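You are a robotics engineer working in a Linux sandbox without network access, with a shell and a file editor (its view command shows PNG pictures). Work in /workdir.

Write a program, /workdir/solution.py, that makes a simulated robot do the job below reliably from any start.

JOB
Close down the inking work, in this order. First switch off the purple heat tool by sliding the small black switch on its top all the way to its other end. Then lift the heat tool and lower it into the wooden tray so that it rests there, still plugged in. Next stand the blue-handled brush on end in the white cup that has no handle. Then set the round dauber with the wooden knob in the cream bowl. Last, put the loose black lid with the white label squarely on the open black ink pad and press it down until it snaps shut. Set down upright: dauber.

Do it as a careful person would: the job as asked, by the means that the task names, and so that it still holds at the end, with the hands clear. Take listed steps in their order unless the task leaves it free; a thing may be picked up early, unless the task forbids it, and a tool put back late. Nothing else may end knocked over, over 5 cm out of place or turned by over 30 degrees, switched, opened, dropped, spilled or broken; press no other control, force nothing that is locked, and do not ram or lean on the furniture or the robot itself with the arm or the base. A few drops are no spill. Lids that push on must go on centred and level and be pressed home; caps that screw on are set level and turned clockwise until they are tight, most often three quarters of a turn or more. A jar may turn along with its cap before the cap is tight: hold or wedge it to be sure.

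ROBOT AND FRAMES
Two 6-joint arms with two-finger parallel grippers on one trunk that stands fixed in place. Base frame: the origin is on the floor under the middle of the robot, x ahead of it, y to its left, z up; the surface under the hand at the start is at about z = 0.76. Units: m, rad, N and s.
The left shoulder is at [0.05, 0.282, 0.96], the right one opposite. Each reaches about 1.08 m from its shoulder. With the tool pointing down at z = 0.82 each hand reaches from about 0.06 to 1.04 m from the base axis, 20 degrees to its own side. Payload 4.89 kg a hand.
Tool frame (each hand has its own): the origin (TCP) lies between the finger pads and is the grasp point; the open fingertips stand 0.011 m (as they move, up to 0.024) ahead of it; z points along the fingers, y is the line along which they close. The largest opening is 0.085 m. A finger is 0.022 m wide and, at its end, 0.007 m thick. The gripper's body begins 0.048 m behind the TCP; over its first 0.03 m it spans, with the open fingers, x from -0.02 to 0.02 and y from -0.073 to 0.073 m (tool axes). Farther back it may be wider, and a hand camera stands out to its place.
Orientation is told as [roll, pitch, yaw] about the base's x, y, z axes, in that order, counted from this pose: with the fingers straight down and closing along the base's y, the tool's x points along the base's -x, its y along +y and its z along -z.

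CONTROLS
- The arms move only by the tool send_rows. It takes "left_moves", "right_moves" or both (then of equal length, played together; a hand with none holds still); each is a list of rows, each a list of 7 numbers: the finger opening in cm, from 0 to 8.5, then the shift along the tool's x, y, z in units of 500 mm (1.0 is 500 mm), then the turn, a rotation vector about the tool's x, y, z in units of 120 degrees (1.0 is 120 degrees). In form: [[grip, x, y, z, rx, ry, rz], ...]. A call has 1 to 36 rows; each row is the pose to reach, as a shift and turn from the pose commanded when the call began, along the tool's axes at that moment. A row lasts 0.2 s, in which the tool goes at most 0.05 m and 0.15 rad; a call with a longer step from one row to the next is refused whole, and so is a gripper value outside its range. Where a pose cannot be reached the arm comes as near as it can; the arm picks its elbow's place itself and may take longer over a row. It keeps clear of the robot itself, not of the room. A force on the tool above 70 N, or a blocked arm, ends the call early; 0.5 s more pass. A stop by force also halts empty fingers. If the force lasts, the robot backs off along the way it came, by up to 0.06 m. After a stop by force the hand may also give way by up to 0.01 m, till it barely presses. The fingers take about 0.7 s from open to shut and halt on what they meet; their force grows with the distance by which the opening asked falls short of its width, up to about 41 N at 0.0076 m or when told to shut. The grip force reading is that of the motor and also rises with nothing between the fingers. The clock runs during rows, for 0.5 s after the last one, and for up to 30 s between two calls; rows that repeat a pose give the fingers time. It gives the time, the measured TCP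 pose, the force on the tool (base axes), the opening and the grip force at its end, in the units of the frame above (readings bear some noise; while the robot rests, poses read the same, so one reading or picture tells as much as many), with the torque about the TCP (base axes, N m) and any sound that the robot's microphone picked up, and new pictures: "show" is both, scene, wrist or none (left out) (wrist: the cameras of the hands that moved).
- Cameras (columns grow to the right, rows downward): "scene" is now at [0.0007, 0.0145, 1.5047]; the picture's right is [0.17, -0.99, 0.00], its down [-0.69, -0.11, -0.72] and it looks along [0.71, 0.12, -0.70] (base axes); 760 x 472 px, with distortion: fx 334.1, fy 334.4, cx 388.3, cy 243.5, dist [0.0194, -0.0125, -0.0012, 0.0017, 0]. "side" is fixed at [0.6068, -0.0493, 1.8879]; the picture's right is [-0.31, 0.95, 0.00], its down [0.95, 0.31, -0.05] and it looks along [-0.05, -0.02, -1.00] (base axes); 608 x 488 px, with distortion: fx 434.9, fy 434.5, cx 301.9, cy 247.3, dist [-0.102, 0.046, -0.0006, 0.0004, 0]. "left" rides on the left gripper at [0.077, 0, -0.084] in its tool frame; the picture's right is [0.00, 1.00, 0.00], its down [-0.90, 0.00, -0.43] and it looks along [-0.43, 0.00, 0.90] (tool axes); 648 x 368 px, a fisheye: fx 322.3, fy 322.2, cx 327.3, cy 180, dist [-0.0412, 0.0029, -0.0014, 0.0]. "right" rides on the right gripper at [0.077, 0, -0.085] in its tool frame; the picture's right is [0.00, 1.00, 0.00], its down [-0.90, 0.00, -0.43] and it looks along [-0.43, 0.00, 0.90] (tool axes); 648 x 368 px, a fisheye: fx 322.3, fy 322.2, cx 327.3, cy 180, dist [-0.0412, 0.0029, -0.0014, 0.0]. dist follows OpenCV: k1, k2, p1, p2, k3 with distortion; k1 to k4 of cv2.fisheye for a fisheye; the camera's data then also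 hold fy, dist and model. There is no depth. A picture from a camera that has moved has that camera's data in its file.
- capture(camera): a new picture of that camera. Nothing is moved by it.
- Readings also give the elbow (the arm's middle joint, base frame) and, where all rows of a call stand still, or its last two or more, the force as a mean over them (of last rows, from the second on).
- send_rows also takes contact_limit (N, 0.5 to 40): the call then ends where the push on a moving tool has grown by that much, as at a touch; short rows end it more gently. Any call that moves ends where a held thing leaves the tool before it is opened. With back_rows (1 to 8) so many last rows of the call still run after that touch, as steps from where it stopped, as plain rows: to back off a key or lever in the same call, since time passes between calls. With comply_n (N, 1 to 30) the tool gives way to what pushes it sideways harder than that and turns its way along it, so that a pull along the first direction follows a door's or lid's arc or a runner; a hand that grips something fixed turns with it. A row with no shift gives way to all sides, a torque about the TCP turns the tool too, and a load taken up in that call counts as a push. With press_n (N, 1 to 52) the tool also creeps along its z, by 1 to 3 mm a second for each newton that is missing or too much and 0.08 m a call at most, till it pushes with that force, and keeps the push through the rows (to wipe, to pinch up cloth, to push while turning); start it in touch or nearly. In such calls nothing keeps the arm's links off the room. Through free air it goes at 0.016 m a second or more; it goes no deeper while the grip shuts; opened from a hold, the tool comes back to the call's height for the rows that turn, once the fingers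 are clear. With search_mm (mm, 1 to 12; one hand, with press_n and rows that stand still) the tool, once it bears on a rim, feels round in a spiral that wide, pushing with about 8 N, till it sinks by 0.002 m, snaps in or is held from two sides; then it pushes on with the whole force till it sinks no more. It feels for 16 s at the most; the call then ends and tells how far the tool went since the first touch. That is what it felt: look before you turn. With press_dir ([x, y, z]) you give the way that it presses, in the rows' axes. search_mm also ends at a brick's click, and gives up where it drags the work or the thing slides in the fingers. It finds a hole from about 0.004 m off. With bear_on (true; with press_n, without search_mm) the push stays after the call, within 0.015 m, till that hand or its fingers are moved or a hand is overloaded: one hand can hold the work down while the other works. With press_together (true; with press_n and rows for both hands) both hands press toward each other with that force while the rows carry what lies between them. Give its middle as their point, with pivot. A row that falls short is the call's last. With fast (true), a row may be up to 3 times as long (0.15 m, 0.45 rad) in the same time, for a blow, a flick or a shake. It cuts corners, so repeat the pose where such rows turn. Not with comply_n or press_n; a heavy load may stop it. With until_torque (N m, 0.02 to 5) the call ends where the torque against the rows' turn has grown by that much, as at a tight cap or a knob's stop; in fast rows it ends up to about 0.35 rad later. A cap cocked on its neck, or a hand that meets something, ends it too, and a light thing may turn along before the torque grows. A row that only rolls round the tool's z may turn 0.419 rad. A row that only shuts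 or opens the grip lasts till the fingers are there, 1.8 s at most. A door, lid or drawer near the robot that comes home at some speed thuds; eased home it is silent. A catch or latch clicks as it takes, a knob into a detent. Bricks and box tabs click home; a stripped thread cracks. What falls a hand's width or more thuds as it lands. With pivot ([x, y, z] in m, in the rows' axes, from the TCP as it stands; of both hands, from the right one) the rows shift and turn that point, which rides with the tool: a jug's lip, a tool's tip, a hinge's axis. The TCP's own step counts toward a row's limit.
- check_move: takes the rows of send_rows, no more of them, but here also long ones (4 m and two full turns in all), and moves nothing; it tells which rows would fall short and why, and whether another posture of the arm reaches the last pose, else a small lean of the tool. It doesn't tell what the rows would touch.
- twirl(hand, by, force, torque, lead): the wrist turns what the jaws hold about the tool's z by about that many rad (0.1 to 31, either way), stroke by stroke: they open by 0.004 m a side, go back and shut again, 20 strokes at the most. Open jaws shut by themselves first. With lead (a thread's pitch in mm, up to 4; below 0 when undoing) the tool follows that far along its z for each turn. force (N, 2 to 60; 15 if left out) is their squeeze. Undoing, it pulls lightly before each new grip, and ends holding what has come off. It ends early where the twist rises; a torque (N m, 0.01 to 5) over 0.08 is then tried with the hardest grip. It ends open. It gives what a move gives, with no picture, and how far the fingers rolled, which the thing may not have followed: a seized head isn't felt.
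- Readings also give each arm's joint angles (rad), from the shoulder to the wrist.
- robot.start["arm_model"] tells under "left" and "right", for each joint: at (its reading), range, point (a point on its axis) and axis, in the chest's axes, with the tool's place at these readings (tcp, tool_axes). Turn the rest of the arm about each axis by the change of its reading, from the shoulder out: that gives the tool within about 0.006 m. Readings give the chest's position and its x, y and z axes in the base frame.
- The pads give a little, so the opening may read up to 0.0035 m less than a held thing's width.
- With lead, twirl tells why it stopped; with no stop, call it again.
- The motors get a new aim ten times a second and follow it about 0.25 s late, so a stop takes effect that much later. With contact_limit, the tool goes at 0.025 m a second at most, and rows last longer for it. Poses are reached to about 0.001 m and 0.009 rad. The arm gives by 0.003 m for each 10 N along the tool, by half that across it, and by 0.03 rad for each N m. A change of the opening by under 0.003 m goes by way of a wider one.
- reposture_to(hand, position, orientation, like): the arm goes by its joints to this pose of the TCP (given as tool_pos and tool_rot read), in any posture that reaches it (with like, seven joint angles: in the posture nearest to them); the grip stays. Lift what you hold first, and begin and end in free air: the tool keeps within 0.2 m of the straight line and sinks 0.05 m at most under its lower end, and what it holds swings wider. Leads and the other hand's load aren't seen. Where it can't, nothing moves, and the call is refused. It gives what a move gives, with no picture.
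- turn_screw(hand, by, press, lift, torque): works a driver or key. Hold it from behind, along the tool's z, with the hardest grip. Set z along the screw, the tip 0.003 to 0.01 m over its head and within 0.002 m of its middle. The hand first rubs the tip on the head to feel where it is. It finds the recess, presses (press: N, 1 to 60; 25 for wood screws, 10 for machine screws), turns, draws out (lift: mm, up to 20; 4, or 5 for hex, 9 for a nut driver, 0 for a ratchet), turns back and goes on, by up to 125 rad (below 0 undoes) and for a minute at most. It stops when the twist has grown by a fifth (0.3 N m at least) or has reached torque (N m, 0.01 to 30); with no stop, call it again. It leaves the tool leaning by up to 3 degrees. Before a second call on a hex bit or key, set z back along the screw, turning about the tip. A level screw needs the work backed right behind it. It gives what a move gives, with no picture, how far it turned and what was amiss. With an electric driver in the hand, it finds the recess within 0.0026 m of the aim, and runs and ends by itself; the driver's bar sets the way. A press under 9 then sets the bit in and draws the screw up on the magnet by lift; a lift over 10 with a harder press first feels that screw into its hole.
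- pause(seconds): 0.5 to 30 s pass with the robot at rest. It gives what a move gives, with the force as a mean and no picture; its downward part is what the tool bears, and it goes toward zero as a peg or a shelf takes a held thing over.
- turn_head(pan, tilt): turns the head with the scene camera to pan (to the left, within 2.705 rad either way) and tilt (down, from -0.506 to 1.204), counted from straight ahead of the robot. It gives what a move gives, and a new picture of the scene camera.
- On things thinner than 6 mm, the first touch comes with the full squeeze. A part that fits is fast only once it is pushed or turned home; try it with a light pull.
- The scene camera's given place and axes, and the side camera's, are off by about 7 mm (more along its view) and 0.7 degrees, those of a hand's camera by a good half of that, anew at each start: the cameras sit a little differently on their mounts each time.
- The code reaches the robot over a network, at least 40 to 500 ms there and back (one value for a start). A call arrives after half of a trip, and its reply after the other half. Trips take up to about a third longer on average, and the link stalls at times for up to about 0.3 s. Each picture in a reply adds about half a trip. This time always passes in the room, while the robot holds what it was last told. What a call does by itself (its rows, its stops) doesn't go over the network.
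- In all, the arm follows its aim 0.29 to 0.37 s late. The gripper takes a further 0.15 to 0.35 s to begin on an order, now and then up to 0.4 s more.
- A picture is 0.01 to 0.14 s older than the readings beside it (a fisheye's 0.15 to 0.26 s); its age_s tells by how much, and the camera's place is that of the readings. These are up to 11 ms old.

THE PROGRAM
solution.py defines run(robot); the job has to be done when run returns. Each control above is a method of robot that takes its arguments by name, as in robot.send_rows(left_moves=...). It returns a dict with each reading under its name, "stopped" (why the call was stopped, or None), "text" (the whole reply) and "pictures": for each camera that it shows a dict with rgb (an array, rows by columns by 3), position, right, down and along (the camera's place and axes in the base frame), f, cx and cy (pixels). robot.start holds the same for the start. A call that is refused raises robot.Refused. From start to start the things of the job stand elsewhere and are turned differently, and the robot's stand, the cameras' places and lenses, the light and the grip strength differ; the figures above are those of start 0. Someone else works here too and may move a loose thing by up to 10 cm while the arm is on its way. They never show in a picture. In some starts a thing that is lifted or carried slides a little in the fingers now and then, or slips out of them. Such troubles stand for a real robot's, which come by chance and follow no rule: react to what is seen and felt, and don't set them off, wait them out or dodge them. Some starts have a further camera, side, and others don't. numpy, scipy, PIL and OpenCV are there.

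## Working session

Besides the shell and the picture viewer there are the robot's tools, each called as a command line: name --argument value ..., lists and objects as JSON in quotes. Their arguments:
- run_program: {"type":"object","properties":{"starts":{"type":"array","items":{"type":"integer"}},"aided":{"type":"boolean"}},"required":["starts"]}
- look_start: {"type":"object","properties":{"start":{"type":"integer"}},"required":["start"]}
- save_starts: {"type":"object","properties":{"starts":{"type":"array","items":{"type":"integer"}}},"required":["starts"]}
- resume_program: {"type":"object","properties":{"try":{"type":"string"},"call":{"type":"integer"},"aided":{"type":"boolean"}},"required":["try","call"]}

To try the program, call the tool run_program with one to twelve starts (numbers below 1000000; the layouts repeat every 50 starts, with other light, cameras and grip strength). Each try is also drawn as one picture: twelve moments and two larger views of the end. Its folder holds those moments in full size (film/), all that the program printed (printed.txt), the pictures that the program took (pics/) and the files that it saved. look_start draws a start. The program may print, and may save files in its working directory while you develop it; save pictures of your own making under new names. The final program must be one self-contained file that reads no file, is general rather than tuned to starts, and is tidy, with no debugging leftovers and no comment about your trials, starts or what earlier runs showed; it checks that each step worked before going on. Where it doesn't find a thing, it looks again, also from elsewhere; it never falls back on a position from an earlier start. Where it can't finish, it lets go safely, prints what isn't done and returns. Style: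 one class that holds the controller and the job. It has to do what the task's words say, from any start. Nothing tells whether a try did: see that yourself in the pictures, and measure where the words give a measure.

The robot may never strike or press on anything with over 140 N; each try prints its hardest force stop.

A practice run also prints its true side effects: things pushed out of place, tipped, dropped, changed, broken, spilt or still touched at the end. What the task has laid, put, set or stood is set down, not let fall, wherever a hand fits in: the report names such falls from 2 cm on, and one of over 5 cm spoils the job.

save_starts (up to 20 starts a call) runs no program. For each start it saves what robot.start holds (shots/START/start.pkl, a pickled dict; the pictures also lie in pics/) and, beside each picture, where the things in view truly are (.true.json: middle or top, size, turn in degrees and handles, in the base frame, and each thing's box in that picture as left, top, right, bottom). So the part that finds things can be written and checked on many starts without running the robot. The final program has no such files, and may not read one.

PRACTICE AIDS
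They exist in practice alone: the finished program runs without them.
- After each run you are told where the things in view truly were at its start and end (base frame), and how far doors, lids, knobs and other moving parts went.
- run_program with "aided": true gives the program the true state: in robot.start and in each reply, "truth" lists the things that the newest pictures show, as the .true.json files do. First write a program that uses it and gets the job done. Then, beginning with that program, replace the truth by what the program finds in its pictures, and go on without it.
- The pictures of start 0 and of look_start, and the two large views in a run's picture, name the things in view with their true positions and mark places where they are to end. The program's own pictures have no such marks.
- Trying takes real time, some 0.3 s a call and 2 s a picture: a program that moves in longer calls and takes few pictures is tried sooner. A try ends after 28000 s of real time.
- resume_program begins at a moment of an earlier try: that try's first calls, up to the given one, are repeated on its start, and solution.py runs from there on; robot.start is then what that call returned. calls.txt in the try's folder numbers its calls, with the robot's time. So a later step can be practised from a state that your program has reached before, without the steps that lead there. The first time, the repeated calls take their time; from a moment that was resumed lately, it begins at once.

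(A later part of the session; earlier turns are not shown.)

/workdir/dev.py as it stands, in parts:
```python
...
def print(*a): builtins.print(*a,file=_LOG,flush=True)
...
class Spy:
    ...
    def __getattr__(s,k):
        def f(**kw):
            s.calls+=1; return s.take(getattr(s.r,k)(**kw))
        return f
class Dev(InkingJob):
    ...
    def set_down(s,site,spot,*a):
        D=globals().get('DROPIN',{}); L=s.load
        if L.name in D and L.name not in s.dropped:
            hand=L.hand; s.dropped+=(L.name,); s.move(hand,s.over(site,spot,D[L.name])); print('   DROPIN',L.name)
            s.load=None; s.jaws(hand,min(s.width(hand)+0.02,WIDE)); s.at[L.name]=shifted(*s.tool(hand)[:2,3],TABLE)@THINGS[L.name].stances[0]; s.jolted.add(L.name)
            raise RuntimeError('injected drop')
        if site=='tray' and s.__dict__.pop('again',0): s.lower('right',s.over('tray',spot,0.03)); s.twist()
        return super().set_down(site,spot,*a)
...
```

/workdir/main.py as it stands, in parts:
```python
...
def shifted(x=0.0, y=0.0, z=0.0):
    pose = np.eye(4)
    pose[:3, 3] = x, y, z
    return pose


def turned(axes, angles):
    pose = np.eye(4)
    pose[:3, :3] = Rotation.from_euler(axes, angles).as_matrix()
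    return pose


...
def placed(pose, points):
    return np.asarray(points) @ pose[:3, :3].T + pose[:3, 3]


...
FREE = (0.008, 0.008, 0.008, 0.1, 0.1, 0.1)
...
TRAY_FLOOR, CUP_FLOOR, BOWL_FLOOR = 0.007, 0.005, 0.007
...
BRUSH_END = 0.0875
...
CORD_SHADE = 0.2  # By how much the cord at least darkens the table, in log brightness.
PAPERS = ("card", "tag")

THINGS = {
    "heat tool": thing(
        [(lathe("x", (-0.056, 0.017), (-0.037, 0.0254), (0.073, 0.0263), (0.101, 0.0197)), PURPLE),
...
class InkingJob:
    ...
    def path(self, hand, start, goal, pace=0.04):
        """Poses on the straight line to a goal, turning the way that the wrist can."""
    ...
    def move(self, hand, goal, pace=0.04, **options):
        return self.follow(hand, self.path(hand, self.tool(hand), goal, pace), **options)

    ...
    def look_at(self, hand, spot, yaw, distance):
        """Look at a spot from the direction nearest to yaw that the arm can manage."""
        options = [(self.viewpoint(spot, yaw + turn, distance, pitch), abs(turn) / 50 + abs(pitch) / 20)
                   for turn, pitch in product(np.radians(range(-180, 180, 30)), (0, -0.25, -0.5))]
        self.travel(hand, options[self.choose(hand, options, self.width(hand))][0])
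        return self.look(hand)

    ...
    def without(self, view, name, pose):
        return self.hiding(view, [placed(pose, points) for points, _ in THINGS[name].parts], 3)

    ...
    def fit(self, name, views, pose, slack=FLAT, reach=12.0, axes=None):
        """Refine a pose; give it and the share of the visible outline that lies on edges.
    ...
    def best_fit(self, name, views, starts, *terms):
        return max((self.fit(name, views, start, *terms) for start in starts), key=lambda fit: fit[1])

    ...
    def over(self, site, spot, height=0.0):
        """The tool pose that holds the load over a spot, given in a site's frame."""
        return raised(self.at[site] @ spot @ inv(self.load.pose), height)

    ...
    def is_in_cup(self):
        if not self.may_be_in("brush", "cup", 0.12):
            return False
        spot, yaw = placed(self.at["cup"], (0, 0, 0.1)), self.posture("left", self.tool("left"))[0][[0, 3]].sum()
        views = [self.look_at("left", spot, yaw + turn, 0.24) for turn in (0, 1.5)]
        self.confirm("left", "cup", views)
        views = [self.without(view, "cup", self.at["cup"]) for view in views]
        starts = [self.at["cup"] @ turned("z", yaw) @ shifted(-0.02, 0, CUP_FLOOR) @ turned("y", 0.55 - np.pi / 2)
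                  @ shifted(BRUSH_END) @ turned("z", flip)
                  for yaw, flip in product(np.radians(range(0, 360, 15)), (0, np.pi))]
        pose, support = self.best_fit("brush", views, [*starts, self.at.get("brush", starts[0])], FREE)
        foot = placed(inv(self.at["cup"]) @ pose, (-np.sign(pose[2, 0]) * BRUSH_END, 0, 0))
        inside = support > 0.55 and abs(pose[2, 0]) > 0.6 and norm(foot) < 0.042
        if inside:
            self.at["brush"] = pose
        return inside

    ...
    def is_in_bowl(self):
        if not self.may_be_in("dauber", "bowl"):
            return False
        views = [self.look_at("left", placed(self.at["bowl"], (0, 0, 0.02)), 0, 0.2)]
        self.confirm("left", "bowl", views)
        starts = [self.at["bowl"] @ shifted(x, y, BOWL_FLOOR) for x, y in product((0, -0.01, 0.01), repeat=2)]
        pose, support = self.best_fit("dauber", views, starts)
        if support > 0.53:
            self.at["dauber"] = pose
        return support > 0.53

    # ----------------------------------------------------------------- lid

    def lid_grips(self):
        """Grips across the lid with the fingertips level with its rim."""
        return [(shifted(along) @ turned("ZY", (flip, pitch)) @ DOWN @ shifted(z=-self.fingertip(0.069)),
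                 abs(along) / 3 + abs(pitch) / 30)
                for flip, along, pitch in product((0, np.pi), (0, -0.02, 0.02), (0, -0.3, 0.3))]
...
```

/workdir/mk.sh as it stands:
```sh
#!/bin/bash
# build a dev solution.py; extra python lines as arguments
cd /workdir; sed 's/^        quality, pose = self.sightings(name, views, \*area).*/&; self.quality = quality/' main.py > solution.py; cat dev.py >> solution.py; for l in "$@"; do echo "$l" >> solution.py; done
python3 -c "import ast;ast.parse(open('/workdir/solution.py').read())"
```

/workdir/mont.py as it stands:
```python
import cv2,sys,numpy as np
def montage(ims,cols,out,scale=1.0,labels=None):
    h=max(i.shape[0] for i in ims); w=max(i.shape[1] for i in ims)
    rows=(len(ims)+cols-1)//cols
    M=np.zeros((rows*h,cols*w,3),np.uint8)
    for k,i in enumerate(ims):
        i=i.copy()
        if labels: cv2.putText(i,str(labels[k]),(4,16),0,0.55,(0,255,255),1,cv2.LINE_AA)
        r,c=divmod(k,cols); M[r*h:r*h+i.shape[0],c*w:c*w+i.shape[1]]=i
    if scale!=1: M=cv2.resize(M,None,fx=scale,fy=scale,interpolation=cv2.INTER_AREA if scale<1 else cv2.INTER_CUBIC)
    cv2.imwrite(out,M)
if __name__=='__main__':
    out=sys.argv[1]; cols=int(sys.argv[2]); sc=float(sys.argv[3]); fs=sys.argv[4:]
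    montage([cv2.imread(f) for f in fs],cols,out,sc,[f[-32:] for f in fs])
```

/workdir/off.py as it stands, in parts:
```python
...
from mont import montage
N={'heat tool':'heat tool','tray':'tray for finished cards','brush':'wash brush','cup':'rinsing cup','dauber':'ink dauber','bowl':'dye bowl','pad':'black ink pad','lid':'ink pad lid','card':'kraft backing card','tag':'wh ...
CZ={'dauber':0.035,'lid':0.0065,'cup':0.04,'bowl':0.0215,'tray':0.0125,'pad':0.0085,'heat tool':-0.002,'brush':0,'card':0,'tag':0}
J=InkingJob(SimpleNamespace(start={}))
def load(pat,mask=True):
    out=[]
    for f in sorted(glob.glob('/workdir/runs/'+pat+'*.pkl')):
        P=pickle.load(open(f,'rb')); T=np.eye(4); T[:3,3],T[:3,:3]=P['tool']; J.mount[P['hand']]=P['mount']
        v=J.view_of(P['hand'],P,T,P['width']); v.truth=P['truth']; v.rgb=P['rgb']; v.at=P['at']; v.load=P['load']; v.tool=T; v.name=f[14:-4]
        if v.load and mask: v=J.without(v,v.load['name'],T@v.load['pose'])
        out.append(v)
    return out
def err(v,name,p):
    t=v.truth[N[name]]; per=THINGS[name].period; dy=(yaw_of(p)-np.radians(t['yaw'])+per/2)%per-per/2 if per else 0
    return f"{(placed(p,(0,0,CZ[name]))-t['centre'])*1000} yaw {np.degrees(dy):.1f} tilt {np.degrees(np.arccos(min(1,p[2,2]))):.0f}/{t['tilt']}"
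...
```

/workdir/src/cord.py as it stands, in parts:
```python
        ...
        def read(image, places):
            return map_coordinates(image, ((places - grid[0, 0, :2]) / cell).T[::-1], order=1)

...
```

View /workdir/v/a.png

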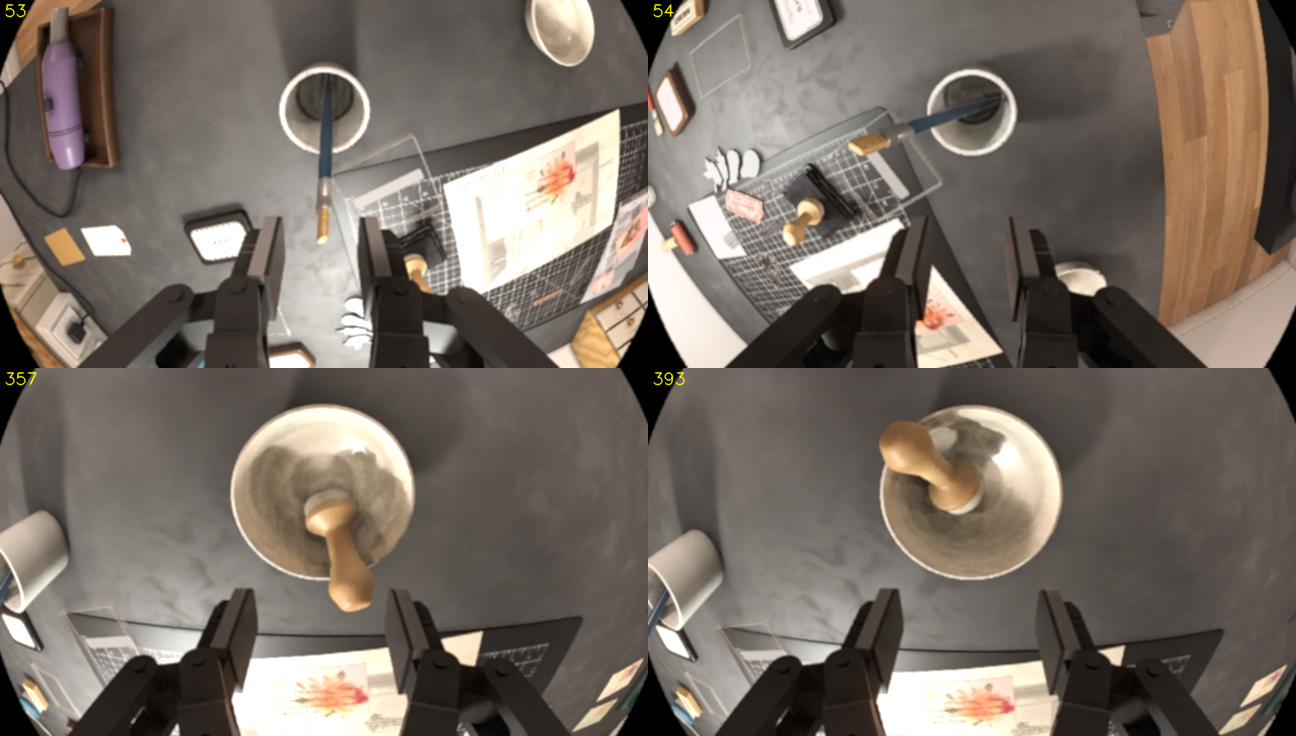

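```bash
cd /workdir && cat > tcup.py <<'E'
from off import *
from multiprocessing import Pool
import os,re
def one(pair):
    views=[load(p)[0] for p in pair]; v=views[1]; at=v.at
    if 'cup' not in at or 'wash brush' not in v.truth: return None
    cup=J.fit('cup',views,at['cup'])[0]
    views=[J.without(w,'cup',cup) for w in views]; out=[]
    for rolls in ((0,),(0,np.pi/2)):
        starts=[cup@turned("z",yaw)@shifted(-0.02,0,CUP_FLOOR)@turned("y",0.55-np.pi/2)@shifted(BRUSH_END)@turned("ZX",(flip,roll)) for yaw,flip,roll in product(np.radians(range(0,360,15)),(0,np.pi),rolls)]
        pose,sup=J.best_fit('brush',views,[*starts,at.get('brush',starts[0])],FREE)
        if len(rolls)==1:
            p2,s2=J.best_fit('brush',views,[pose@turned('x',r) for r in np.radians(range(0,360,45))],FREE)
        foot=placed(inv(cup)@pose,(-np.sign(pose[2,0])*BRUSH_END,0,0)); out.append((round(sup,2),round(norm(foot)*1000)))
    foot=placed(inv(cup)@p2,(-np.sign(p2[2,0])*BRUSH_END,0,0)); out.append((round(s2,2),round(norm(foot)*1000)))
    t=v.truth['wash brush']; return t['centre'][2]>0.82,pair[1][:20],t['tilt'],out
pairs=[]
for d in sorted(glob.glob('runs/04[0-8]*')+glob.glob('runs/03[1-9]*')+glob.glob('runs/055*')):
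    fs=sorted(glob.glob(d+'/*_is_in_cup-look_at.pkl'),key=lambda f:int(os.path.basename(f).split('_')[0]))[:6]
    pairs+=[(a[5:-4],b[5:-4]) for a,b in zip(fs[::2],fs[1::2])]
R=[r for r in Pool(os.cpu_count()).map(one,pairs) if r]
for ins in (True,False):
    S=sorted([r for r in R if r[0]==ins],key=lambda r:r[3][0][0] if ins else -r[3][2][0]); print(ins,len(S))
    for r in S[:9]: print('  ',r[1],r[2],[(float(a),b) for a,b in r[3]])
    if S: print('  max foot',np.max([[o[1] for o in r[3]] for r in S],axis=0),'min sup',np.min([[o[0]*100 for o in r[3]] for r in S],axis=0))
E
cat > tbowl.py <<'E'
from off import *
from multiprocessing import Pool
import os
def one(p):
    views=load(p); v=views[0]; at=v.at
    if 'bowl' not in at or 'ink dauber' not in v.truth: return None
    bowl=J.fit('bowl',views,at['bowl'])[0]
    starts=[bowl@shifted(x,y,BOWL_FLOOR) for x,y in product((0,-0.01,0.01),repeat=2)]
    pose,sup=J.best_fit('dauber',views,starts)
    starts=[bowl@turned('z',yaw)@shifted(0.005,0,0.017)@turned('y',0.8) for yaw in np.radians(range(0,360,15))]
    p2,s2=J.best_fit('dauber',views,starts,FREE)
    t=v.truth['ink dauber']; inb=norm(np.subtract(t['centre'][:2],bowl[:2,3]))<0.05
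    return inb,t['tilt'],p[:20],round(float(sup),2),round(float(s2),2),err(v,'dauber',p2),(np.subtract(t['centre'],bowl[:3,3])*1000).round()
fs=[f[5:-4] for f in sorted(glob.glob('runs/0[2-5]*/*_is_in_bowl-look_at.pkl'))]
def safe(p):
    try: return one(p)
    except Exception as e: return None
R=[r for r in Pool(os.cpu_count()).map(safe,fs) if r]
up=[r for r in R if r[0] and r[1]<8]; print('upright',len(up),min(r[3] for r in up),max(r[4] for r in up))
out=[r for r in R if not r[0]]; print('outside',len(out),[(r[3],r[4]) for r in out][:12])
seen={}
for r in R:
    if r[0] and r[1]>=8:
        k=(r[2][:11],r[1]); seen[k]=seen.get(k,0)+1
        if seen[k]<=1: print(*r[1:])
E
nproc; export OMP_NUM_THREADS=1 OPENBLAS_NUM_THREADS=1; time timeout 280 python tcup.py; time timeout 250 python tbowl.py
```

```text
2
True 43
   055_start93/86_is_in 110 [(0.38, 25), (0.54, 31), (0.85, 23)]
   055_start93/54_is_in 83 [(0.42, 28), (0.82, 27), (0.81, 25)]
   031_start203/34_is_i 69 [(0.76, 23), (0.76, 23), (0.85, 22)]
   031_start202/39_is_i 56 [(0.77, 24), (0.77, 24), (0.78, 26)]
   031_start209/34_is_i 54 [(0.85, 30), (0.85, 30), (0.89, 33)]
   032_start215/34_is_i 69 [(0.86, 8), (0.86, 8), (0.83, 9)]
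   040_start369/40_is_i 69 [(0.88, 17), (0.88, 17), (0.87, 15)]
   031_start206/39_is_i 54 [(0.9, 28), (0.9, 28), (0.92, 29)]
   055_start91/95_is_in 77 [(0.91, 8), (0.91, 8), (0.93, 3)]
  max foot [30 31 33] min sup [38. 54. 78.]
False 10
   032_start219/38_is_i 9 [(1.0, 118), (1.0, 118), (1.0, 118)]
   040_start228/34_is_i 9 [(0.99, 147), (0.99, 147), (1.0, 147)]
   040_start228/37_is_i 9 [(1.0, 146), (1.0, 146), (1.0, 146)]
   040_start228/41_is_i 9 [(1.0, 146), (1.0, 146), (1.0, 146)]
   055_start93/48_is_in 9 [(1.0, 87), (1.0, 87), (1.0, 87)]
   055_start91/82_is_in 9 [(0.97, 194), (0.97, 194), (0.99, 194)]
   031_start210/62_is_i 27 [(0.73, 148), (0.73, 148), (0.73, 148)]
   031_start210/53_is_i 9 [(0.68, 145), (0.68, 145), (0.7, 145)]
   031_start210/47_is_i 9 [(0.41, 27), (0.41, 27), (0.47, 43)]
  max foot [194 194 194] min sup [16. 22. 16.]
upright 68 0.6 0.42
outside 3 [(0.14, 0.16), (0.1, 0.15), (0.12, 0.17)]
73 020_start53/15_is_in 0.41 0.35 [ 13.9 -21.3   5.9] yaw 0.0 tilt 45/73 [-9.  2. 32.]
9 020_start62/29_is_in 0.49 0.41 [-10.4 -14.8  -2.5] yaw 0.0 tilt 40/9 [ 6. -8. 44.]
59 021_start53/15_is_in 0.31 0.42 [ 7.8 38.4 -7.5] yaw 0.0 tilt 48/59 [ -6. -16.  37.]
60 021_start53/44_is_in 0.29 0.78 [-2.7 -0.5  7. ] yaw 0.0 tilt 49/60 [ -0. -17.  37.]
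73 022_start53/15_is_in 0.36 0.31 [ 27.1 -31.8   2.8] yaw 0.0 tilt 45/73 [-8.  5. 32.]
43 055_start93/357_is_i 0.34 0.9 [ 0.3 -0.3  2.1] yaw 0.0 tilt 41/43 [32. 12. 42.]
49 055_start93/385_is_i 0.34 0.83 [-1.  -0.5  0.3] yaw 0.0 tilt 48/49 [-18. -22.  41.]
real	0m54.863s
user	1m41.463s
sys	0m0.437s

real	0m26.714s
user	0m50.:00s
sys	0m0.413s
```

```bash
cd /workdir && sed -i "s/starts=\[bowl@turned('z',yaw)@shifted(0.005,0,0.017)@turned('y',0.8) for yaw in np.radians(range(0,360,15))\]/starts=[bowl@turned('z',yaw)@shifted(x,0,0.019)@turned('y',l) for yaw in np.radians(range(0,360,15)) for x,l in ((0.005,0.8),(-0.013,1.05),(-0.024,1.27))]/" tbowl.py; export OMP_NUM_THREADS=1 OPENBLAS_NUM_THREADS=1; timeout 250 python tbowl.py; python - <<'E'
s=open('main.py').read()
def rep(a,b):
    global s
    assert s.count(a)==1,(s.count(a),a)
    s=s.replace(a,b)
rep("""        pose, support = self.best_fit("brush", views, [*starts, self.at.get("brush", starts[0])], FREE)
""","""        pose, _ = self.best_fit("brush", views, [*starts, self.at.get("brush", starts[0])], FREE)
        starts = [pose @ turned("x", roll) for roll in np.radians(range(0, 360, 45))]
        pose, support = self.best_fit("brush", views, starts, FREE)
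""")
rep("inside = support > 0.55 and","inside = support > 0.6 and")
rep("""        pose, support = self.best_fit("dauber", views, starts)
        if support > 0.53:
            self.at["dauber"] = pose
        return support > 0.53
""","""        pose, support = self.best_fit("dauber", views, starts)
        starts = [self.at["bowl"] @ turned("z", yaw) @ stance
                  for yaw, stance in product(np.radians(range(0, 360, 15)), ON_RIM)]
        leaning, better = self.best_fit("dauber", views, starts, FREE)
        if better > max(support + 0.15, 0.6):
            self.at["dauber"] = leaning
            return False
        if support > 0.53:
            self.at["dauber"] = pose
        return support > 0.53
""")
rep("""PAPERS = ("card", "tag")
""","""PAPERS = ("card", "tag")
# Poses in the bowl in which the dauber leans on its rim.
ON_RIM = [shifted(x, 0, 0.019) @ turned("y", lean) for x, lean in ((0.005, 0.8), (-0.013, 1.05), (-0.024, 1.27))]
""")
open('main.py','w').write(s)
s=open('dev.py').read()
rep("s.move(hand,s.over(site,spot,D[L.name]))","s.move(hand,s.over(site,spot@shifted(y=globals().get('ASIDE',0) if L.name=='dauber' else 0),D[L.name]))")
rep("""            s.calls+=1; return""","""            if s.calls>globals().get('MAXCALLS',700): raise SystemExit
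            s.calls+=1; return""")
open('dev.py','w').write(s)
E
./mk.sh "DROPIN={'dauber':0.07}" "ASIDE=0.022" "SKIP=('switch_off','stow_tool','stand_brush')" "STOP_AT='close_pad'" "MAXCALLS=190"
```

```text
upright 68 0.6 0.93
outside 3 [(0.14, 0.17), (0.1, 0.17), (0.12, 0.17)]
73 020_start53/15_is_in 0.41 0.92 [ 0.1  0.9 -4.7] yaw 0.0 tilt 74/73 [-9.  2. 32.]
9 020_start62/29_is_in 0.49 0.41 [-10.6 -14.6  -1.5] yaw 0.0 tilt 40/9 [ 6. -8. 44.]
59 021_start53/15_is_in 0.31 0.87 [-0.4 -1.1  1.4] yaw 0.0 tilt 58/59 [ -6. -16.  37.]
60 021_start53/44_is_in 0.29 0.87 [-0.9 -1.   2.5] yaw 0.0 tilt 58/60 [ -0. -17.  37.]
73 022_start53/15_is_in 0.36 0.93 [ 0.3  0.3 -4.1] yaw 0.0 tilt 73/73 [-8.  5. 32.]
43 055_start93/357_is_i 0.34 0.9 [ 1.5 -0.6 -2.3] yaw 0.0 tilt 42/43 [32. 12. 42.]
49 055_start93/385_is_i 0.34 0.83 [-1.1 -0.5  0.4] yaw 0.0 tilt 48/49 [-18. -22.  41.]
```

run_program --starts '[93,53,62,86]' --aided true

```text
start 93: the program ran to its end; ended at 180 s after 96 calls; force stops 0; side effects: none; picture: runs/056_start93/film.png
truly, at the start (base frame, m): heat tool switch middle [0.819, -0.263, 0.82], slid to 0.012 (shut 0.0, open 0.012); heat tool middle [0.82, -0.264, 0.788], turned 131.0 degrees; tray for finished cards middle [0.511, -0.171, 0.772], turned -21.0 degrees; wash brush middle [0.501, 0.04, 0.765], turned 2.0 degrees; rinsing cup middle [0.629, 0.136, 0.8], turned -152.0 degrees; ink dauber middle [0.86, 0.191, 0.814], turned -90.0 degrees; dye bowl middle [0.586, 0.418, 0.782], turned -80.0 degrees; black ink pad middle [0.86, 0.191, 0.771], turned -74.0 degrees; white tag middle [0.74, -0.26, 0.76], turned -96.0 degrees; heat tool cord middle [0.6, -0.375, 0.769]; kraft backing card middle [0.735, -0.4, 0.76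], turned -86.0 degrees; ink pad lid middle [0.77, -0.04, 0.766], turned -90.0 degrees; square acrylic block middle [0.752, 0.178, 0.77], turned -77.0 degrees; long lettering stamp middle [0.752, 0.178, 0.764], turned 103.0 degrees; heat tool plug middle [0.895, -0.473, 0.835], turned 180.0 degrees; wooden stamp middle [0.95, -0.145, 0.772], turned -10.0 degrees
truly, at the end (base frame, m): heat tool switch middle [0.819, -0.263, 0.82], slid to 0.012 (shut 0.0, open 0.012); heat tool middle [0.82, -0.264, 0.788], turned 131.0 degrees; tray for finished cards middle [0.511, -0.171, 0.772], turned -21.0 degrees; wash brush middle [0.501, 0.04, 0.765], turned 2.0 degrees; rinsing cup middle [0.629, 0.136, 0.8], turned -152.0 degrees; ink dauber middle [0.587, 0.417, 0.802], turned -68.0 degrees; dye bowl middle [0.586, 0.418, 0.782], turned -80.0 degrees; black ink pad middle [0.86, 0.19, 0.771], turned -74.0 degrees; pink ledger card middle [0.816, 0.383, 0.763], turned -82.0 degrees; scrap paper sheet middle [0.856, 0.422, 0.763]; square acrylic block middle [0.752, 0.178, 0.77], turned -77.0 degrees; long lettering stamp middle [0.752, 0.178, 0.764], turned 103.0 degrees; heat tool cord middle [0.6, -0.375, 0.769]; white tag middle [0.74, -0.26, 0.76], turned -96.0 degrees; craft mat middle [0.949, 0.416, 0.761], turned -90.0 degrees; kraft backing card middle [0.735, -0.4, 0.76], turned -86.0 degrees
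truly, parts that move: heat tool switch slides from 0 (shut) to 12 (open) mm: 12 at the start, 12 to 12 on the way, 12 at the end

start 53: the program ran to its end; ended at 198 s after 97 calls; force stops 0; side effects: ink dauber was let fall 4 cm into its place; picture: runs/056_start53/film.png
truly, at the start (base frame, m): heat tool switch middle [0.89, -0.286, 0.82], slid to 0.012 (shut 0.0, open 0.012); heat tool middle [0.89, -0.285, 0.788], turned -64.0 degrees; tray for finished cards middle [0.621, -0.082, 0.772], turned -112.0 degrees; wash brush middle [0.489, 0.015, 0.765], turned 94.0 degrees; rinsing cup middle [0.797, 0.063, 0.8], turned -97.0 degrees; ink dauber middle [0.86, 0.191, 0.814], turned -90.0 degrees; dye bowl middle [0.63, 0.465, 0.782], turned -172.0 degrees; black ink pad middle [0.86, 0.191, 0.771], turned -74.0 degrees; heat tool cord middle [0.692, -0.44, 0.765]
truly, at the end (base frame, m): heat tool switch middle [0.89, -0.286, 0.82], slid to 0.012 (shut 0.0, open 0.012); heat tool middle [0.89, -0.285, 0.788], turned -64.0 degrees; tray for finished cards middle [0.621, -0.082, 0.772], turned -112.0 degrees; wash brush middle [0.489, 0.015, 0.765], turned 94.0 degrees; rinsing cup middle [0.797, 0.063, 0.8], turned -97.0 degrees; ink dauber middle [0.631, 0.464, 0.802], turned 121.0 degrees; dye bowl middle [0.63, 0.465, 0.782], turned -172.0 degrees; black ink pad middle [0.86, 0.191, 0.771], turned -74.0 degrees; pink ledger card middle [0.816, 0.383, 0.763], turned -82.0 degrees; scrap paper sheet middle [0.856, 0.422, 0.763]; craft mat middle [0.949, 0.416, 0.761], turned -90.0 degrees; square acrylic block middle [0.752, 0.178, 0.77], turned -77.0 degrees; long lettering stamp middle [0.752, 0.178, 0.764],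 turned 103.0 degrees; white tag middle [0.74, -0.26, 0.76], turned -96.0 degrees; kraft backing card middle [0.735, -0.4, 0.76], turned -86.0 degrees; heat tool cord middle [0.692, -0.44, 0.765]
truly, parts that move: heat tool switch slides from 0 (shut) to 12 (open) mm: 12 at the start, 12 to 12 on the way, 12 at the end

start 62: the program ran to its end; ended at 187 s after 96 calls; force stops 0; side effects: dauber was dropped, not set down; ink dauber was let fall 5 cm into its place; picture: runs/056_start62/film.png
truly, at the start (base frame, m): heat tool switch middle [0.76, -0.326, 0.82], slid to 0.012 (shut 0.0, open 0.012); heat tool middle [0.76, -0.325, 0.788], turned -102.0 degrees; tray for finished cards middle [0.486, -0.184, 0.772], turned -14.0 degrees; wash brush middle [0.45, 0.189, 0.765], turned 10.0 degrees; rinsing cup middle [0.583, 0.032, 0.8], turned -96.0 degrees; ink dauber middle [0.81, 0.191, 0.814], turned -90.0 degrees; dye bowl middle [0.586, 0.38, 0.782], turned -22.0 degrees; black ink pad middle [0.81, 0.191, 0.771], turned -74.0 degrees; white tag middle [0.69, -0.26, 0.76], turned -96.0 degrees; square acrylic block middle [0.702, 0.178, 0.77], turned -77.0 degrees; heat tool cord middle [0.59, -0.466, 0.765]; kraft backing card middle [0.685, -0.4, 0.76], turned -86.0 degrees; long lettering stamp middle [0.702, 0.178, 0.764], turned 103.0 degrees
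truly, at the end (base frame, m): heat tool switch middle [0.76, -0.326, 0.82], slid to 0.012 (shut 0.0, open 0.012); heat tool middle [0.76, -0.325, 0.788], turned -102.0 degrees; tray for finished cards middle [0.486, -0.184, 0.772], turned -14.0 degrees; wash brush middle [0.45, 0.189, 0.765], turned 10.0 degrees; rinsing cup middle [0.583, 0.032, 0.8], turned -96.0 degrees; ink dauber middle [0.584, 0.377, 0.802], turned 78.0 degrees; dye bowl middle [0.586, 0.38, 0.782], turned -22.0 degrees; black ink pad middle [0.81, 0.191, 0.771], turned -74.0 degrees; pink ledger card middle [0.766, 0.383, 0.763], turned -82.0 degrees; scrap paper sheet middle [0.806, 0.422, 0.763]; square acrylic block middle [0.702, 0.178, 0.77], turned -77.0 degrees; long lettering stamp middle [0.702, 0.178, 0.764], turned 103.0 degrees; craft mat middle [0.899, 0.416, 0.761], turned -90.0 degrees; white tag middle [0.69, -0.26, 0.76], turned -96.0 degrees; kraft backing card middle [0.685, -0.4, 0.76], turned -86.0 degrees; small monogram stamp middle [0.878, 0.151, 0.764], turned -106.0 degrees
truly, parts that move: heat tool switch slides from 0 (shut) to 12 (open) mm: 12 at the start, 12 to 12 on the way, 12 at the end

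start 86: the program ran to its end; ended at 264 s after 129 calls; force stops 0; side effects: none; picture: runs/056_start86/film.png
truly, at the start (base frame, m): heat tool switch middle [0.728, -0.293, 0.82], slid to 0.012 (shut 0.0, open 0.012); heat tool middle [0.728, -0.292, 0.788], turned -92.0 degrees; tray for finished cards middle [0.481, -0.25, 0.772], turned 19.0 degrees; wash brush middle [0.379, -0.016, 0.765], turned -57.0 degrees; rinsing cup middle [0.538, -0.078, 0.8], turned -137.0 degrees; ink dauber middle [0.759, 0.141, 0.814], turned -90.0 degrees; dye bowl middle [0.388, 0.219, 0.782], turned -79.0 degrees; black ink pad middle [0.759, 0.141, 0.771], turned -74.0 degrees; heat tool plug middle [0.795, -0.523, 0.835], turned 180.0 degrees; kraft backing card middle [0.635, -0.45, 0.76], turned -86.0 degrees; heat tool cord middle [0.554, -0.495, 0.765]; white tag middle [0.64, -0.31, 0.76], turned -96.0 degrees; square acrylic block middle [0.652, 0.129, 0.77], turned -77.0 degrees; long lettering stamp middle [0.652, 0.129, 0.764], turned 103.0 degrees; task lamp plug middle [0.905, -0.523, 0.835], turned 180.0 degrees; pink ledger card middle [0.715, 0.333, 0.763], turned -82.0 degrees
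truly, at the end (base frame, m): heat tool switch middle [0.728, -0.293, 0.82], slid to 0.012 (shut 0.0, open 0.012); heat tool middle [0.728, -0.292, 0.788], turned -92.0 degrees; tray for finished cards middle [0.481, -0.25, 0.772], turned 19.0 degrees; wash brush middle [0.379, -0.016, 0.765], turned -57.0 degrees; rinsing cup middle [0.538, -0.078, 0.8], turned -137.0 degrees; ink dauber middle [0.384, 0.221, 0.802], turned -108.0 degrees; dye bowl middle [0.388, 0.219, 0.782], turned -79.0 degrees; black ink pad middle [0.76, 0.141, 0.771], turned -74.0 degrees; square acrylic block middle [0.652, 0.129, 0.77], turned -77.0 degrees; long lettering stamp middle [0.652, 0.129, 0.764], turned 103.0 degrees; white tag middle [0.64, -0.31, 0.76], turned -96.0 degrees; pink ledger card middle [0.715, 0.333, 0.763], turned -82.0 degrees; ink pad lid middle [0.67, -0.09, 0.766], turned -90.0 degrees; kraft backing card middle [0.635, -0.45, 0.76], turned -86.0 degrees; heat tool plug middle [0.795, -0.523, 0.835], turned 180.0 degrees; wooden stamp middle [0.85, -0.195, 0.772], turned -10.0 degrees
truly, parts that move: heat tool switch slides from 0 (shut) to 12 (open) mm: 12 at the start, 12 to 12 on the way, 12 at the end
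```

```bash
cd /workdir && cp main_v9.py solution.py; for d in runs/056_*; do echo == $d; sed -n '/DROPIN/,$p' $d/log.txt | grep -v "track bowl True"| cut -c1-130 | head -26; done
```

```text
== runs/056_start53
   DROPIN dauber
Trouble: injected drop.
   16 c66 is_in_bowl-look_at best dauber 0.32 err [ 3.5 12.5  0. ] 0.0 tilt 45
   16 c66 is_in_bowl-look_at best dauber 0.86 err [-0.3 -0.6 -0.9] 0.0 tilt 45
   18 c72 set_dauber-approach track dauber True 0.87 err [-0.1 -1.5 -0.9] 0.0 tilt 45
   19 c75 pick-descend track dauber True 0.88 err [-0.4 -1.2 -0.9] 0.0 tilt 45
   20 c78 pick-descend track dauber True 0.84 err [-0.7 -1.  -0.9] 0.0 tilt 45
   touch 1.1 True
   21 c91 is_in_bowl-look_at best dauber 0.97 err [0.7 0.  0. ] 0.0 tilt 0
   21 c91 is_in_bowl-look_at best dauber 0.38 err [-12.6 -14.6  11.2] 0.0 tilt 0
RESULT set_dauber True
STEP close_pad call 91 t 186.4
END ink dauber moved 357 turned 31 [0.631, 0.464, 0.802] 0 
cpu 20 t 197.8 pics 24
== runs/056_start62
   DROPIN dauber
Trouble: injected drop.
   16 c65 is_in_bowl-look_at best dauber 0.31 err [ 1.9 11.2  0. ] 0.0 tilt 42
   16 c65 is_in_bowl-look_at best dauber 0.88 err [ 0.3 -0.6  0.2] 0.0 tilt 42
   18 c71 set_dauber-approach track dauber True 0.89 err [ 1.1 -2.1  0.2] 0.0 tilt 42
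   19 c74 pick-descend track dauber True 0.84 err [ 0.8 -1.9  0.2] 0.0 tilt 42
   20 c77 pick-descend track dauber True 0.75 err [ 0.7 -2.1  0.2] 0.0 tilt 42
   touch 1.7 True
   21 c90 is_in_bowl-look_at best dauber 0.85 err [ 0.5 -0.4  0. ] 0.0 tilt 0
   21 c90 is_in_bowl-look_at best dauber 0.38 err [-11.  -14.    6.2] 0.0 tilt 0
RESULT set_dauber True
STEP close_pad call 90 t 176.5
END ink dauber moved 293 turned 12 [0.584, 0.377, 0.802] 0 
cpu 21 t 187.0 pics 24
== runs/056_start86
   DROPIN dauber
Trouble: injected drop.
   16 c66 is_in_bowl-look_at best dauber 0.24 err [-3.6 11.9  4. ] 0.0 tilt 59
   16 c66 is_in_bowl-look_at best dauber 0.83 err [ 0.2 -0.6 -0.5] 0.0 tilt 59
   18 c72 set_dauber-approach track dauber True 0.74 err [ 1.2 -1.  -0.5] 0.0 tilt 59
   19 c75 pick-descend track dauber True 0.72 err [ 0.5 -0.3 -0.5] 0.0 tilt 59
   20 c78 pick-descend track dauber True 0.46 err [ 0.7 -0.1 -0.5] 0.0 tilt 59
Trouble: the dauber slipped out of the fingers.
   STOP stopped in row 1 (left hand): the held thing left the tool; the commanded pose is now the measured one
Trouble: stopped in row 1 (left hand): the held thing left the tool; the commanded pose is now the measured one.
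   21 c86 set_dauber-approach track dauber False 0.24 err [ 15.3 -51.7  16. ] 0.0 tilt 58
   24 c95 find_near-look_at find dauber True 0.8 err [ 0.   0.6 -3.2] 0.0 tilt 58
Trouble: the dauber was not seen at its place.
   25 c98 is_in_bowl-look_at best dauber 0.28 err [  3.4 -14.5   4. ] 0.0 tilt 58
   25 c98 is_in_bowl-look_at best dauber 0.81 err [-0.1  0.7 -1.6] 0.0 tilt 58
   27 c104 set_dauber-approach track dauber True 0.79 err [ 0.5 -0.9 -1.6] 0.0 tilt 58
   28 c107 pick-descend track dauber True 0.68 err [ 0.7 -1.2 -1.6] 0.0 tilt 58
   29 c110 pick-descend track dauber True 0.44 err [ 0.5 -1.7 -1.6] 0.0 tilt 58
   touch -1.0 True
   30 c123 is_in_bowl-look_at best dauber 0.67 err [ 0.6 -1.2  0. ] 0.0 tilt 0
   30 c123 is_in_bowl-look_at best dauber 0.38 err [-10.4  13.8   7.6] 0.0 tilt 0
RESULT set_dauber True
STEP close_pad call 123 t 251.5
END ink dauber moved 384 turned 18 [0.384, 0.221, 0.802] 0 
cpu 25 t 263.1 pics 33
== runs/056_start93
   DROPIN dauber
Trouble: injected drop.
   16 c65 is_in_bowl-look_at best dauber 0.34 err [ 2.6 10.5  0. ] 0.0 tilt 42
   16 c65 is_in_bowl-look_at best dauber 0.89 err [ 0.3 -1.7  1.5] 0.0 tilt 42
   18 c71 set_dauber-approach track dauber True 0.82 err [ 1.1 -2.6  1.5] 0.0 tilt 42
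   19 c74 pick-descend track dauber True 0.68 err [ 0.4 -2.   1.5] 0.0 tilt 42
   20 c77 pick-descend track dauber True 0.53 err [ 0.1 -2.   1.5] 0.0 tilt 42
   touch 1.9 True
   21 c90 is_in_bowl-look_at best dauber 0.91 err [ 1.3 -0.1  0. ] 0.0 tilt 0
   21 c90 is_in_bowl-look_at best dauber 0.37 err [-11.3 -15.   11.6] 0.0 tilt 0
RESULT set_dauber True
STEP close_pad call 90 t 169.2
END ink dauber moved 355 turned 22 [0.587, 0.417, 0.802] 0 
cpu 20 t 179.6 pics 24
```

```bash
cd /workdir && echo "for r in sorted(up,key=lambda r:-r[4])[:5]: print('UP',*r[1:])" >> tbowl.py; export OMP_NUM_THREADS=1 OPENBLAS_NUM_THREADS=1; timeout 250 python tbowl.py | grep UP; ./mk.sh "DROP={'heat tool':(0.1,0.6,0)}" "STOP_AT='stand_brush'" "MAXCALLS=380"
```

```text
UP 0 031_start201/40_is_i 0.65 0.93 [ 3.3  0.8 -9.8] yaw 0.0 tilt 36/0 [-1.  0. 42.]
UP 0 031_start202/45_is_i 0.8 0.42 [-10.7 -15.3   8.5] yaw 0.0 tilt 42/0 [ 1. -1. 42.]
UP 0 025_start72/37_is_in 0.77 0.41 [-10.   14.1   6.7] yaw 0.0 tilt 41/0 [ 0.  5. 42.]
UP 0 021_start57/23_is_in 0.89 0.4 [-21.2   0.4 -12.7] yaw 0.0 tilt 57/0 [-0.  2. 42.]
UP 0 021_start71/23_is_in 0.86 0.4 [-18.2  -0.5  -9.5] yaw 0.0 tilt 49/0 [-5. -1. 42.]
```

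run_program --starts '[93,88,90,91]' --aided true

```text
start 93: the program ran to its end; ended at 514 s after 285 calls; force stops 0; side effects: none; picture: runs/057_start93/film.png
truly, at the start (base frame, m): heat tool switch middle [0.819, -0.263, 0.82], slid to 0.012 (shut 0.0, open 0.012); heat tool middle [0.82, -0.264, 0.788], turned 131.0 degrees; tray for finished cards middle [0.511, -0.171, 0.772], turned -21.0 degrees; wash brush middle [0.501, 0.04, 0.765], turned 2.0 degrees; rinsing cup middle [0.629, 0.136, 0.8], turned -152.0 degrees; ink dauber middle [0.86, 0.191, 0.814], turned -90.0 degrees; dye bowl middle [0.586, 0.418, 0.782], turned -80.0 degrees; black ink pad middle [0.86, 0.191, 0.771], turned -74.0 degrees; white tag middle [0.74, -0.26, 0.76], turned -96.0 degrees; heat tool cord middle [0.6, -0.375, 0.769]; kraft backing card middle [0.735, -0.4, 0.76], turned -86.0 degrees; ink pad lid middle [0.77, -0.04, 0.766], turned -90.0 degrees; square acrylic block middle [0.752, 0.178, 0.77], turned -77.0 degrees; long lettering stamp middle [0.752, 0.178, 0.764], turned 103.0 degrees; heat tool plug middle [0.895, -0.473, 0.835], turned 180.0 degrees; wooden stamp middle [0.95, -0.145, 0.772], turned -10.0 degrees
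truly, at the end (base frame, m): heat tool switch middle [0.501, -0.17, 0.827], slid to 0.0 (shut 0.0, open 0.012); heat tool middle [0.488, -0.167, 0.795], turned -25.0 degrees; tray for finished cards middle [0.497, -0.167, 0.772], turned -25.0 degrees; wash brush middle [0.501, 0.04, 0.765], turned 2.0 degrees; rinsing cup middle [0.629, 0.136, 0.8], turned -152.0 degrees; ink dauber middle [0.86, 0.191, 0.814], turned -90.0 degrees; dye bowl middle [0.586, 0.418, 0.782], turned -80.0 degrees; black ink pad middle [0.86, 0.191, 0.771], turned -74.0 degrees; white tag middle [0.746, -0.261, 0.76], turned -91.0 degrees; kraft backing card middle [0.735, -0.4, 0.76], turned -86.0 degrees; heat tool cord middle [0.591, -0.481, 0.752]; ink pad lid middle [0.77, -0.04, 0.766], turned -90.0 degrees; heat tool plug middle [0.895, -0.473, 0.835], turned 180.0 degrees
truly, parts that move: heat tool switch slides from 0 (shut) to 12 (open) mm: 12 at the start, -0 to 12 on the way, 0 at the end

start 88: the program ran to its end; ended at 401 s after 200 calls; force stops 0; side effects: none; picture: runs/057_start88/film.png
truly, at the start (base frame, m): heat tool switch middle [0.811, -0.221, 0.82], slid to 0.012 (shut 0.0, open 0.012); heat tool middle [0.812, -0.221, 0.788], turned 178.0 degrees; tray for finished cards middle [0.571, -0.195, 0.773], turned -4.0 degrees; wash brush middle [0.435, 0.057, 0.765], turned 112.0 degrees; rinsing cup middle [0.577, -0.059, 0.8], turned -171.0 degrees; ink dauber middle [0.81, 0.191, 0.814], turned -90.0 degrees; dye bowl middle [0.531, 0.302, 0.782], turned 125.0 degrees; black ink pad middle [0.81, 0.191, 0.771], turned -74.0 degrees; white tag middle [0.69, -0.26, 0.76], turned -96.0 degrees; square acrylic block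 middle [0.702, 0.178, 0.77], turned -77.0 degrees; kraft backing card middle [0.685, -0.4, 0.76], turned -86.0 degrees; heat tool cord middle [0.583, -0.415, 0.765]; long lettering stamp middle [0.702, 0.178, 0.764], turned 103.0 degrees; ink pad lid middle [0.72, -0.04, 0.766], turned -90.0 degrees; heat tool plug middle [0.845, -0.473, 0.835], turned 180.0 degrees; wooden stamp middle [0.9, -0.145, 0.772], turned -10.0 degrees
truly, at the end (base frame, m): heat tool switch middle [0.569, -0.195, 0.828], slid to 0.0 (shut 0.0, open 0.012); heat tool middle [0.582, -0.196, 0.796], turned 177.0 degrees; tray for finished cards middle [0.571, -0.195, 0.773], turned -4.0 degrees; wash brush middle [0.435, 0.057, 0.765], turned 112.0 degrees; rinsing cup middle [0.577, -0.059, 0.8], turned -171.0 degrees; ink dauber middle [0.81, 0.191, 0.814], turned -90.0 degrees; dye bowl middle [0.531, 0.302, 0.782], turned 125.0 degrees; black ink pad middle [0.81, 0.191, 0.771], turned -74.0 degrees; white tag middle [0.69, -0.26, 0.76], turned -96.0 degrees; kraft backing card middle [0.685, -0.4, 0.76], turned -86.0 degrees; heat tool cord middle [0.512, -0.431, 0.766]; heat tool plug middle [0.845, -0.473, 0.835], turned 180.0 degrees; ink pad lid middle [0.72, -0.04, 0.766], turned -90.0 degrees; wooden stamp middle [0.9, -0.145, 0.772], turned -10.0 degrees
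truly, parts that move: heat tool switch slides from 0 (shut) to 12 (open) mm: 12 at the start, -0 to 12 on the way, 0 at the end

start 90: the program ran to its end; ended at 374 s after 197 calls; force stops 0; side effects: none; picture: runs/057_start90/film.png
truly, at the start (base frame, m): heat tool switch middle [0.799, -0.3, 0.82], slid to 0.012 (shut 0.0, open 0.012); heat tool middle [0.8, -0.299, 0.788], turned -116.0 degrees; tray for finished cards middle [0.489, -0.123, 0.772], turned 114.0 degrees; wash brush middle [0.422, 0.189, 0.765], turned 101.0 degrees; rinsing cup middle [0.6, 0.05, 0.8], turned -90.0 degrees; ink dauber middle [0.81, 0.191, 0.814], turned -90.0 degrees; dye bowl middle [0.498, 0.376, 0.782], turned 35.0 degrees; black ink pad middle [0.81, 0.191, 0.771], turned -74.0 degrees; square acrylic block middle [0.702, 0.178, 0.77], turned -77.0 degrees; long lettering stamp middle [0.702, 0.178, 0.764], turned 103.0 degrees; pink ledger card middle [0.766, 0.383, 0.763], turned -82.0 degrees; scrap paper sheet middle [0.806, 0.422, 0.763]; white tag middle [0.69, -0.26, 0.76], turned -96.0 degrees; small monogram stamp middle [0.878, 0.151, 0.764], turned -106.0 degrees; craft mat middle [0.899, 0.416, 0.761], turned -90.0 degrees; ink pad lid middle [0.72, -0.04, 0.766], turned -90.0 degrees
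truly, at the end (base frame, m): heat tool switch middle [0.492, -0.128, 0.826], slid to 0.0 (shut 0.0, open 0.012); heat tool middle [0.486, -0.116, 0.794], turned -66.0 degrees; tray for finished cards middle [0.489, -0.123, 0.772], turned 114.0 degrees; wash brush middle [0.422, 0.189, 0.765], turned 101.0 degrees; rinsing cup middle [0.6, 0.05, 0.8], turned -90.0 degrees; ink dauber middle [0.81, 0.191, 0.814], turned -90.0 degrees; dye bowl middle [0.498, 0.376, 0.782], turned 35.0 degrees; black ink pad middle [0.81, 0.191, 0.771], turned -74.0 degrees; white tag middle [0.69, -0.26, 0.76], turned -96.0 degrees; kraft backing card middle [0.684, -0.401, 0.76], turned -87.0 degrees; heat tool cord middle [0.547, -0.428, 0.765]; heat tool plug middle [0.845, -0.473, 0.835], turned 180.0 degrees; ink pad lid middle [0.72, -0.04, 0.766], turned -90.0 degrees; wooden stamp middle [0.9, -0.145, 0.772], turned -10.0 degrees
truly, parts that move: heat tool switch slides from 0 (shut) to 12 (open) mm: 12 at the start, -0 to 12 on the way, 0 at the end

start 91: the program ran to its end; ended at 339 s after 195 calls; force stops 0; side effects: none; picture: runs/057_start91/film.png
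truly, at the start (base frame, m): heat tool switch middle [0.789, -0.22, 0.82], slid to 0.012 (shut 0.0, open 0.012); heat tool middle [0.789, -0.219, 0.788], turned -96.0 degrees; tray for finished cards middle [0.534, -0.133, 0.772], turned 156.0 degrees; wash brush middle [0.482, 0.105, 0.765], turned 118.0 degrees; rinsing cup middle [0.598, 0.121, 0.8], turned -85.0 degrees; ink dauber middle [0.86, 0.241, 0.814], turned -90.0 degrees; dye bowl middle [0.498, 0.317, 0.782], turned 64.0 degrees; black ink pad middle [0.86, 0.241, 0.771], turned -74.0 degrees; square acrylic block middle [0.752, 0.228, 0.77], turned -77.0 degrees; long lettering stamp middle [0.752, 0.228, 0.764], turned 103.0 degrees; pink ledger card middle [0.816, 0.433, 0.763], turned -82.0 degrees; scrap paper sheet middle [0.856, 0.472, 0.763]; heat tool cord middle [0.64, -0.404, 0.765]; white tag middle [0.74, -0.21, 0.76], turned -96.0 degrees; kraft backing card middle [0.735, -0.351, 0.76], turned -86.0 degrees
truly, at the end (base frame, m): heat tool switch middle [0.541, -0.135, 0.826], slid to 0.0 (shut 0.0, open 0.012); heat tool middle [0.529, -0.129, 0.794], turned -23.0 degrees; tray for finished cards middle [0.534, -0.133, 0.772], turned 156.0 degrees; wash brush middle [0.482, 0.105, 0.765], turned 118.0 degrees; rinsing cup middle [0.598, 0.121, 0.8], turned -85.0 degrees; ink dauber middle [0.86, 0.241, 0.814], turned -90.0 degrees; dye bowl middle [0.498, 0.317, 0.782], turned 64.0 degrees; black ink pad middle [0.86, 0.241, 0.771], turned -74.0 degrees; heat tool cord middle [0.633, -0.364, 0.765]; white tag middle [0.748, -0.207, 0.76], turned -97.0 degrees; kraft backing card middle [0.737, -0.346, 0.76], turned -86.0 degrees; heat tool plug middle [0.895, -0.423, 0.835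], turned 180.0 degrees; ink pad lid middle [0.77, 0.01, 0.766], turned -90.0 degrees
truly, parts that move: heat tool switch slides from 0 (shut) to 12 (open) mm: 12 at the start, -0 to 12 on the way, 0 at the end
```

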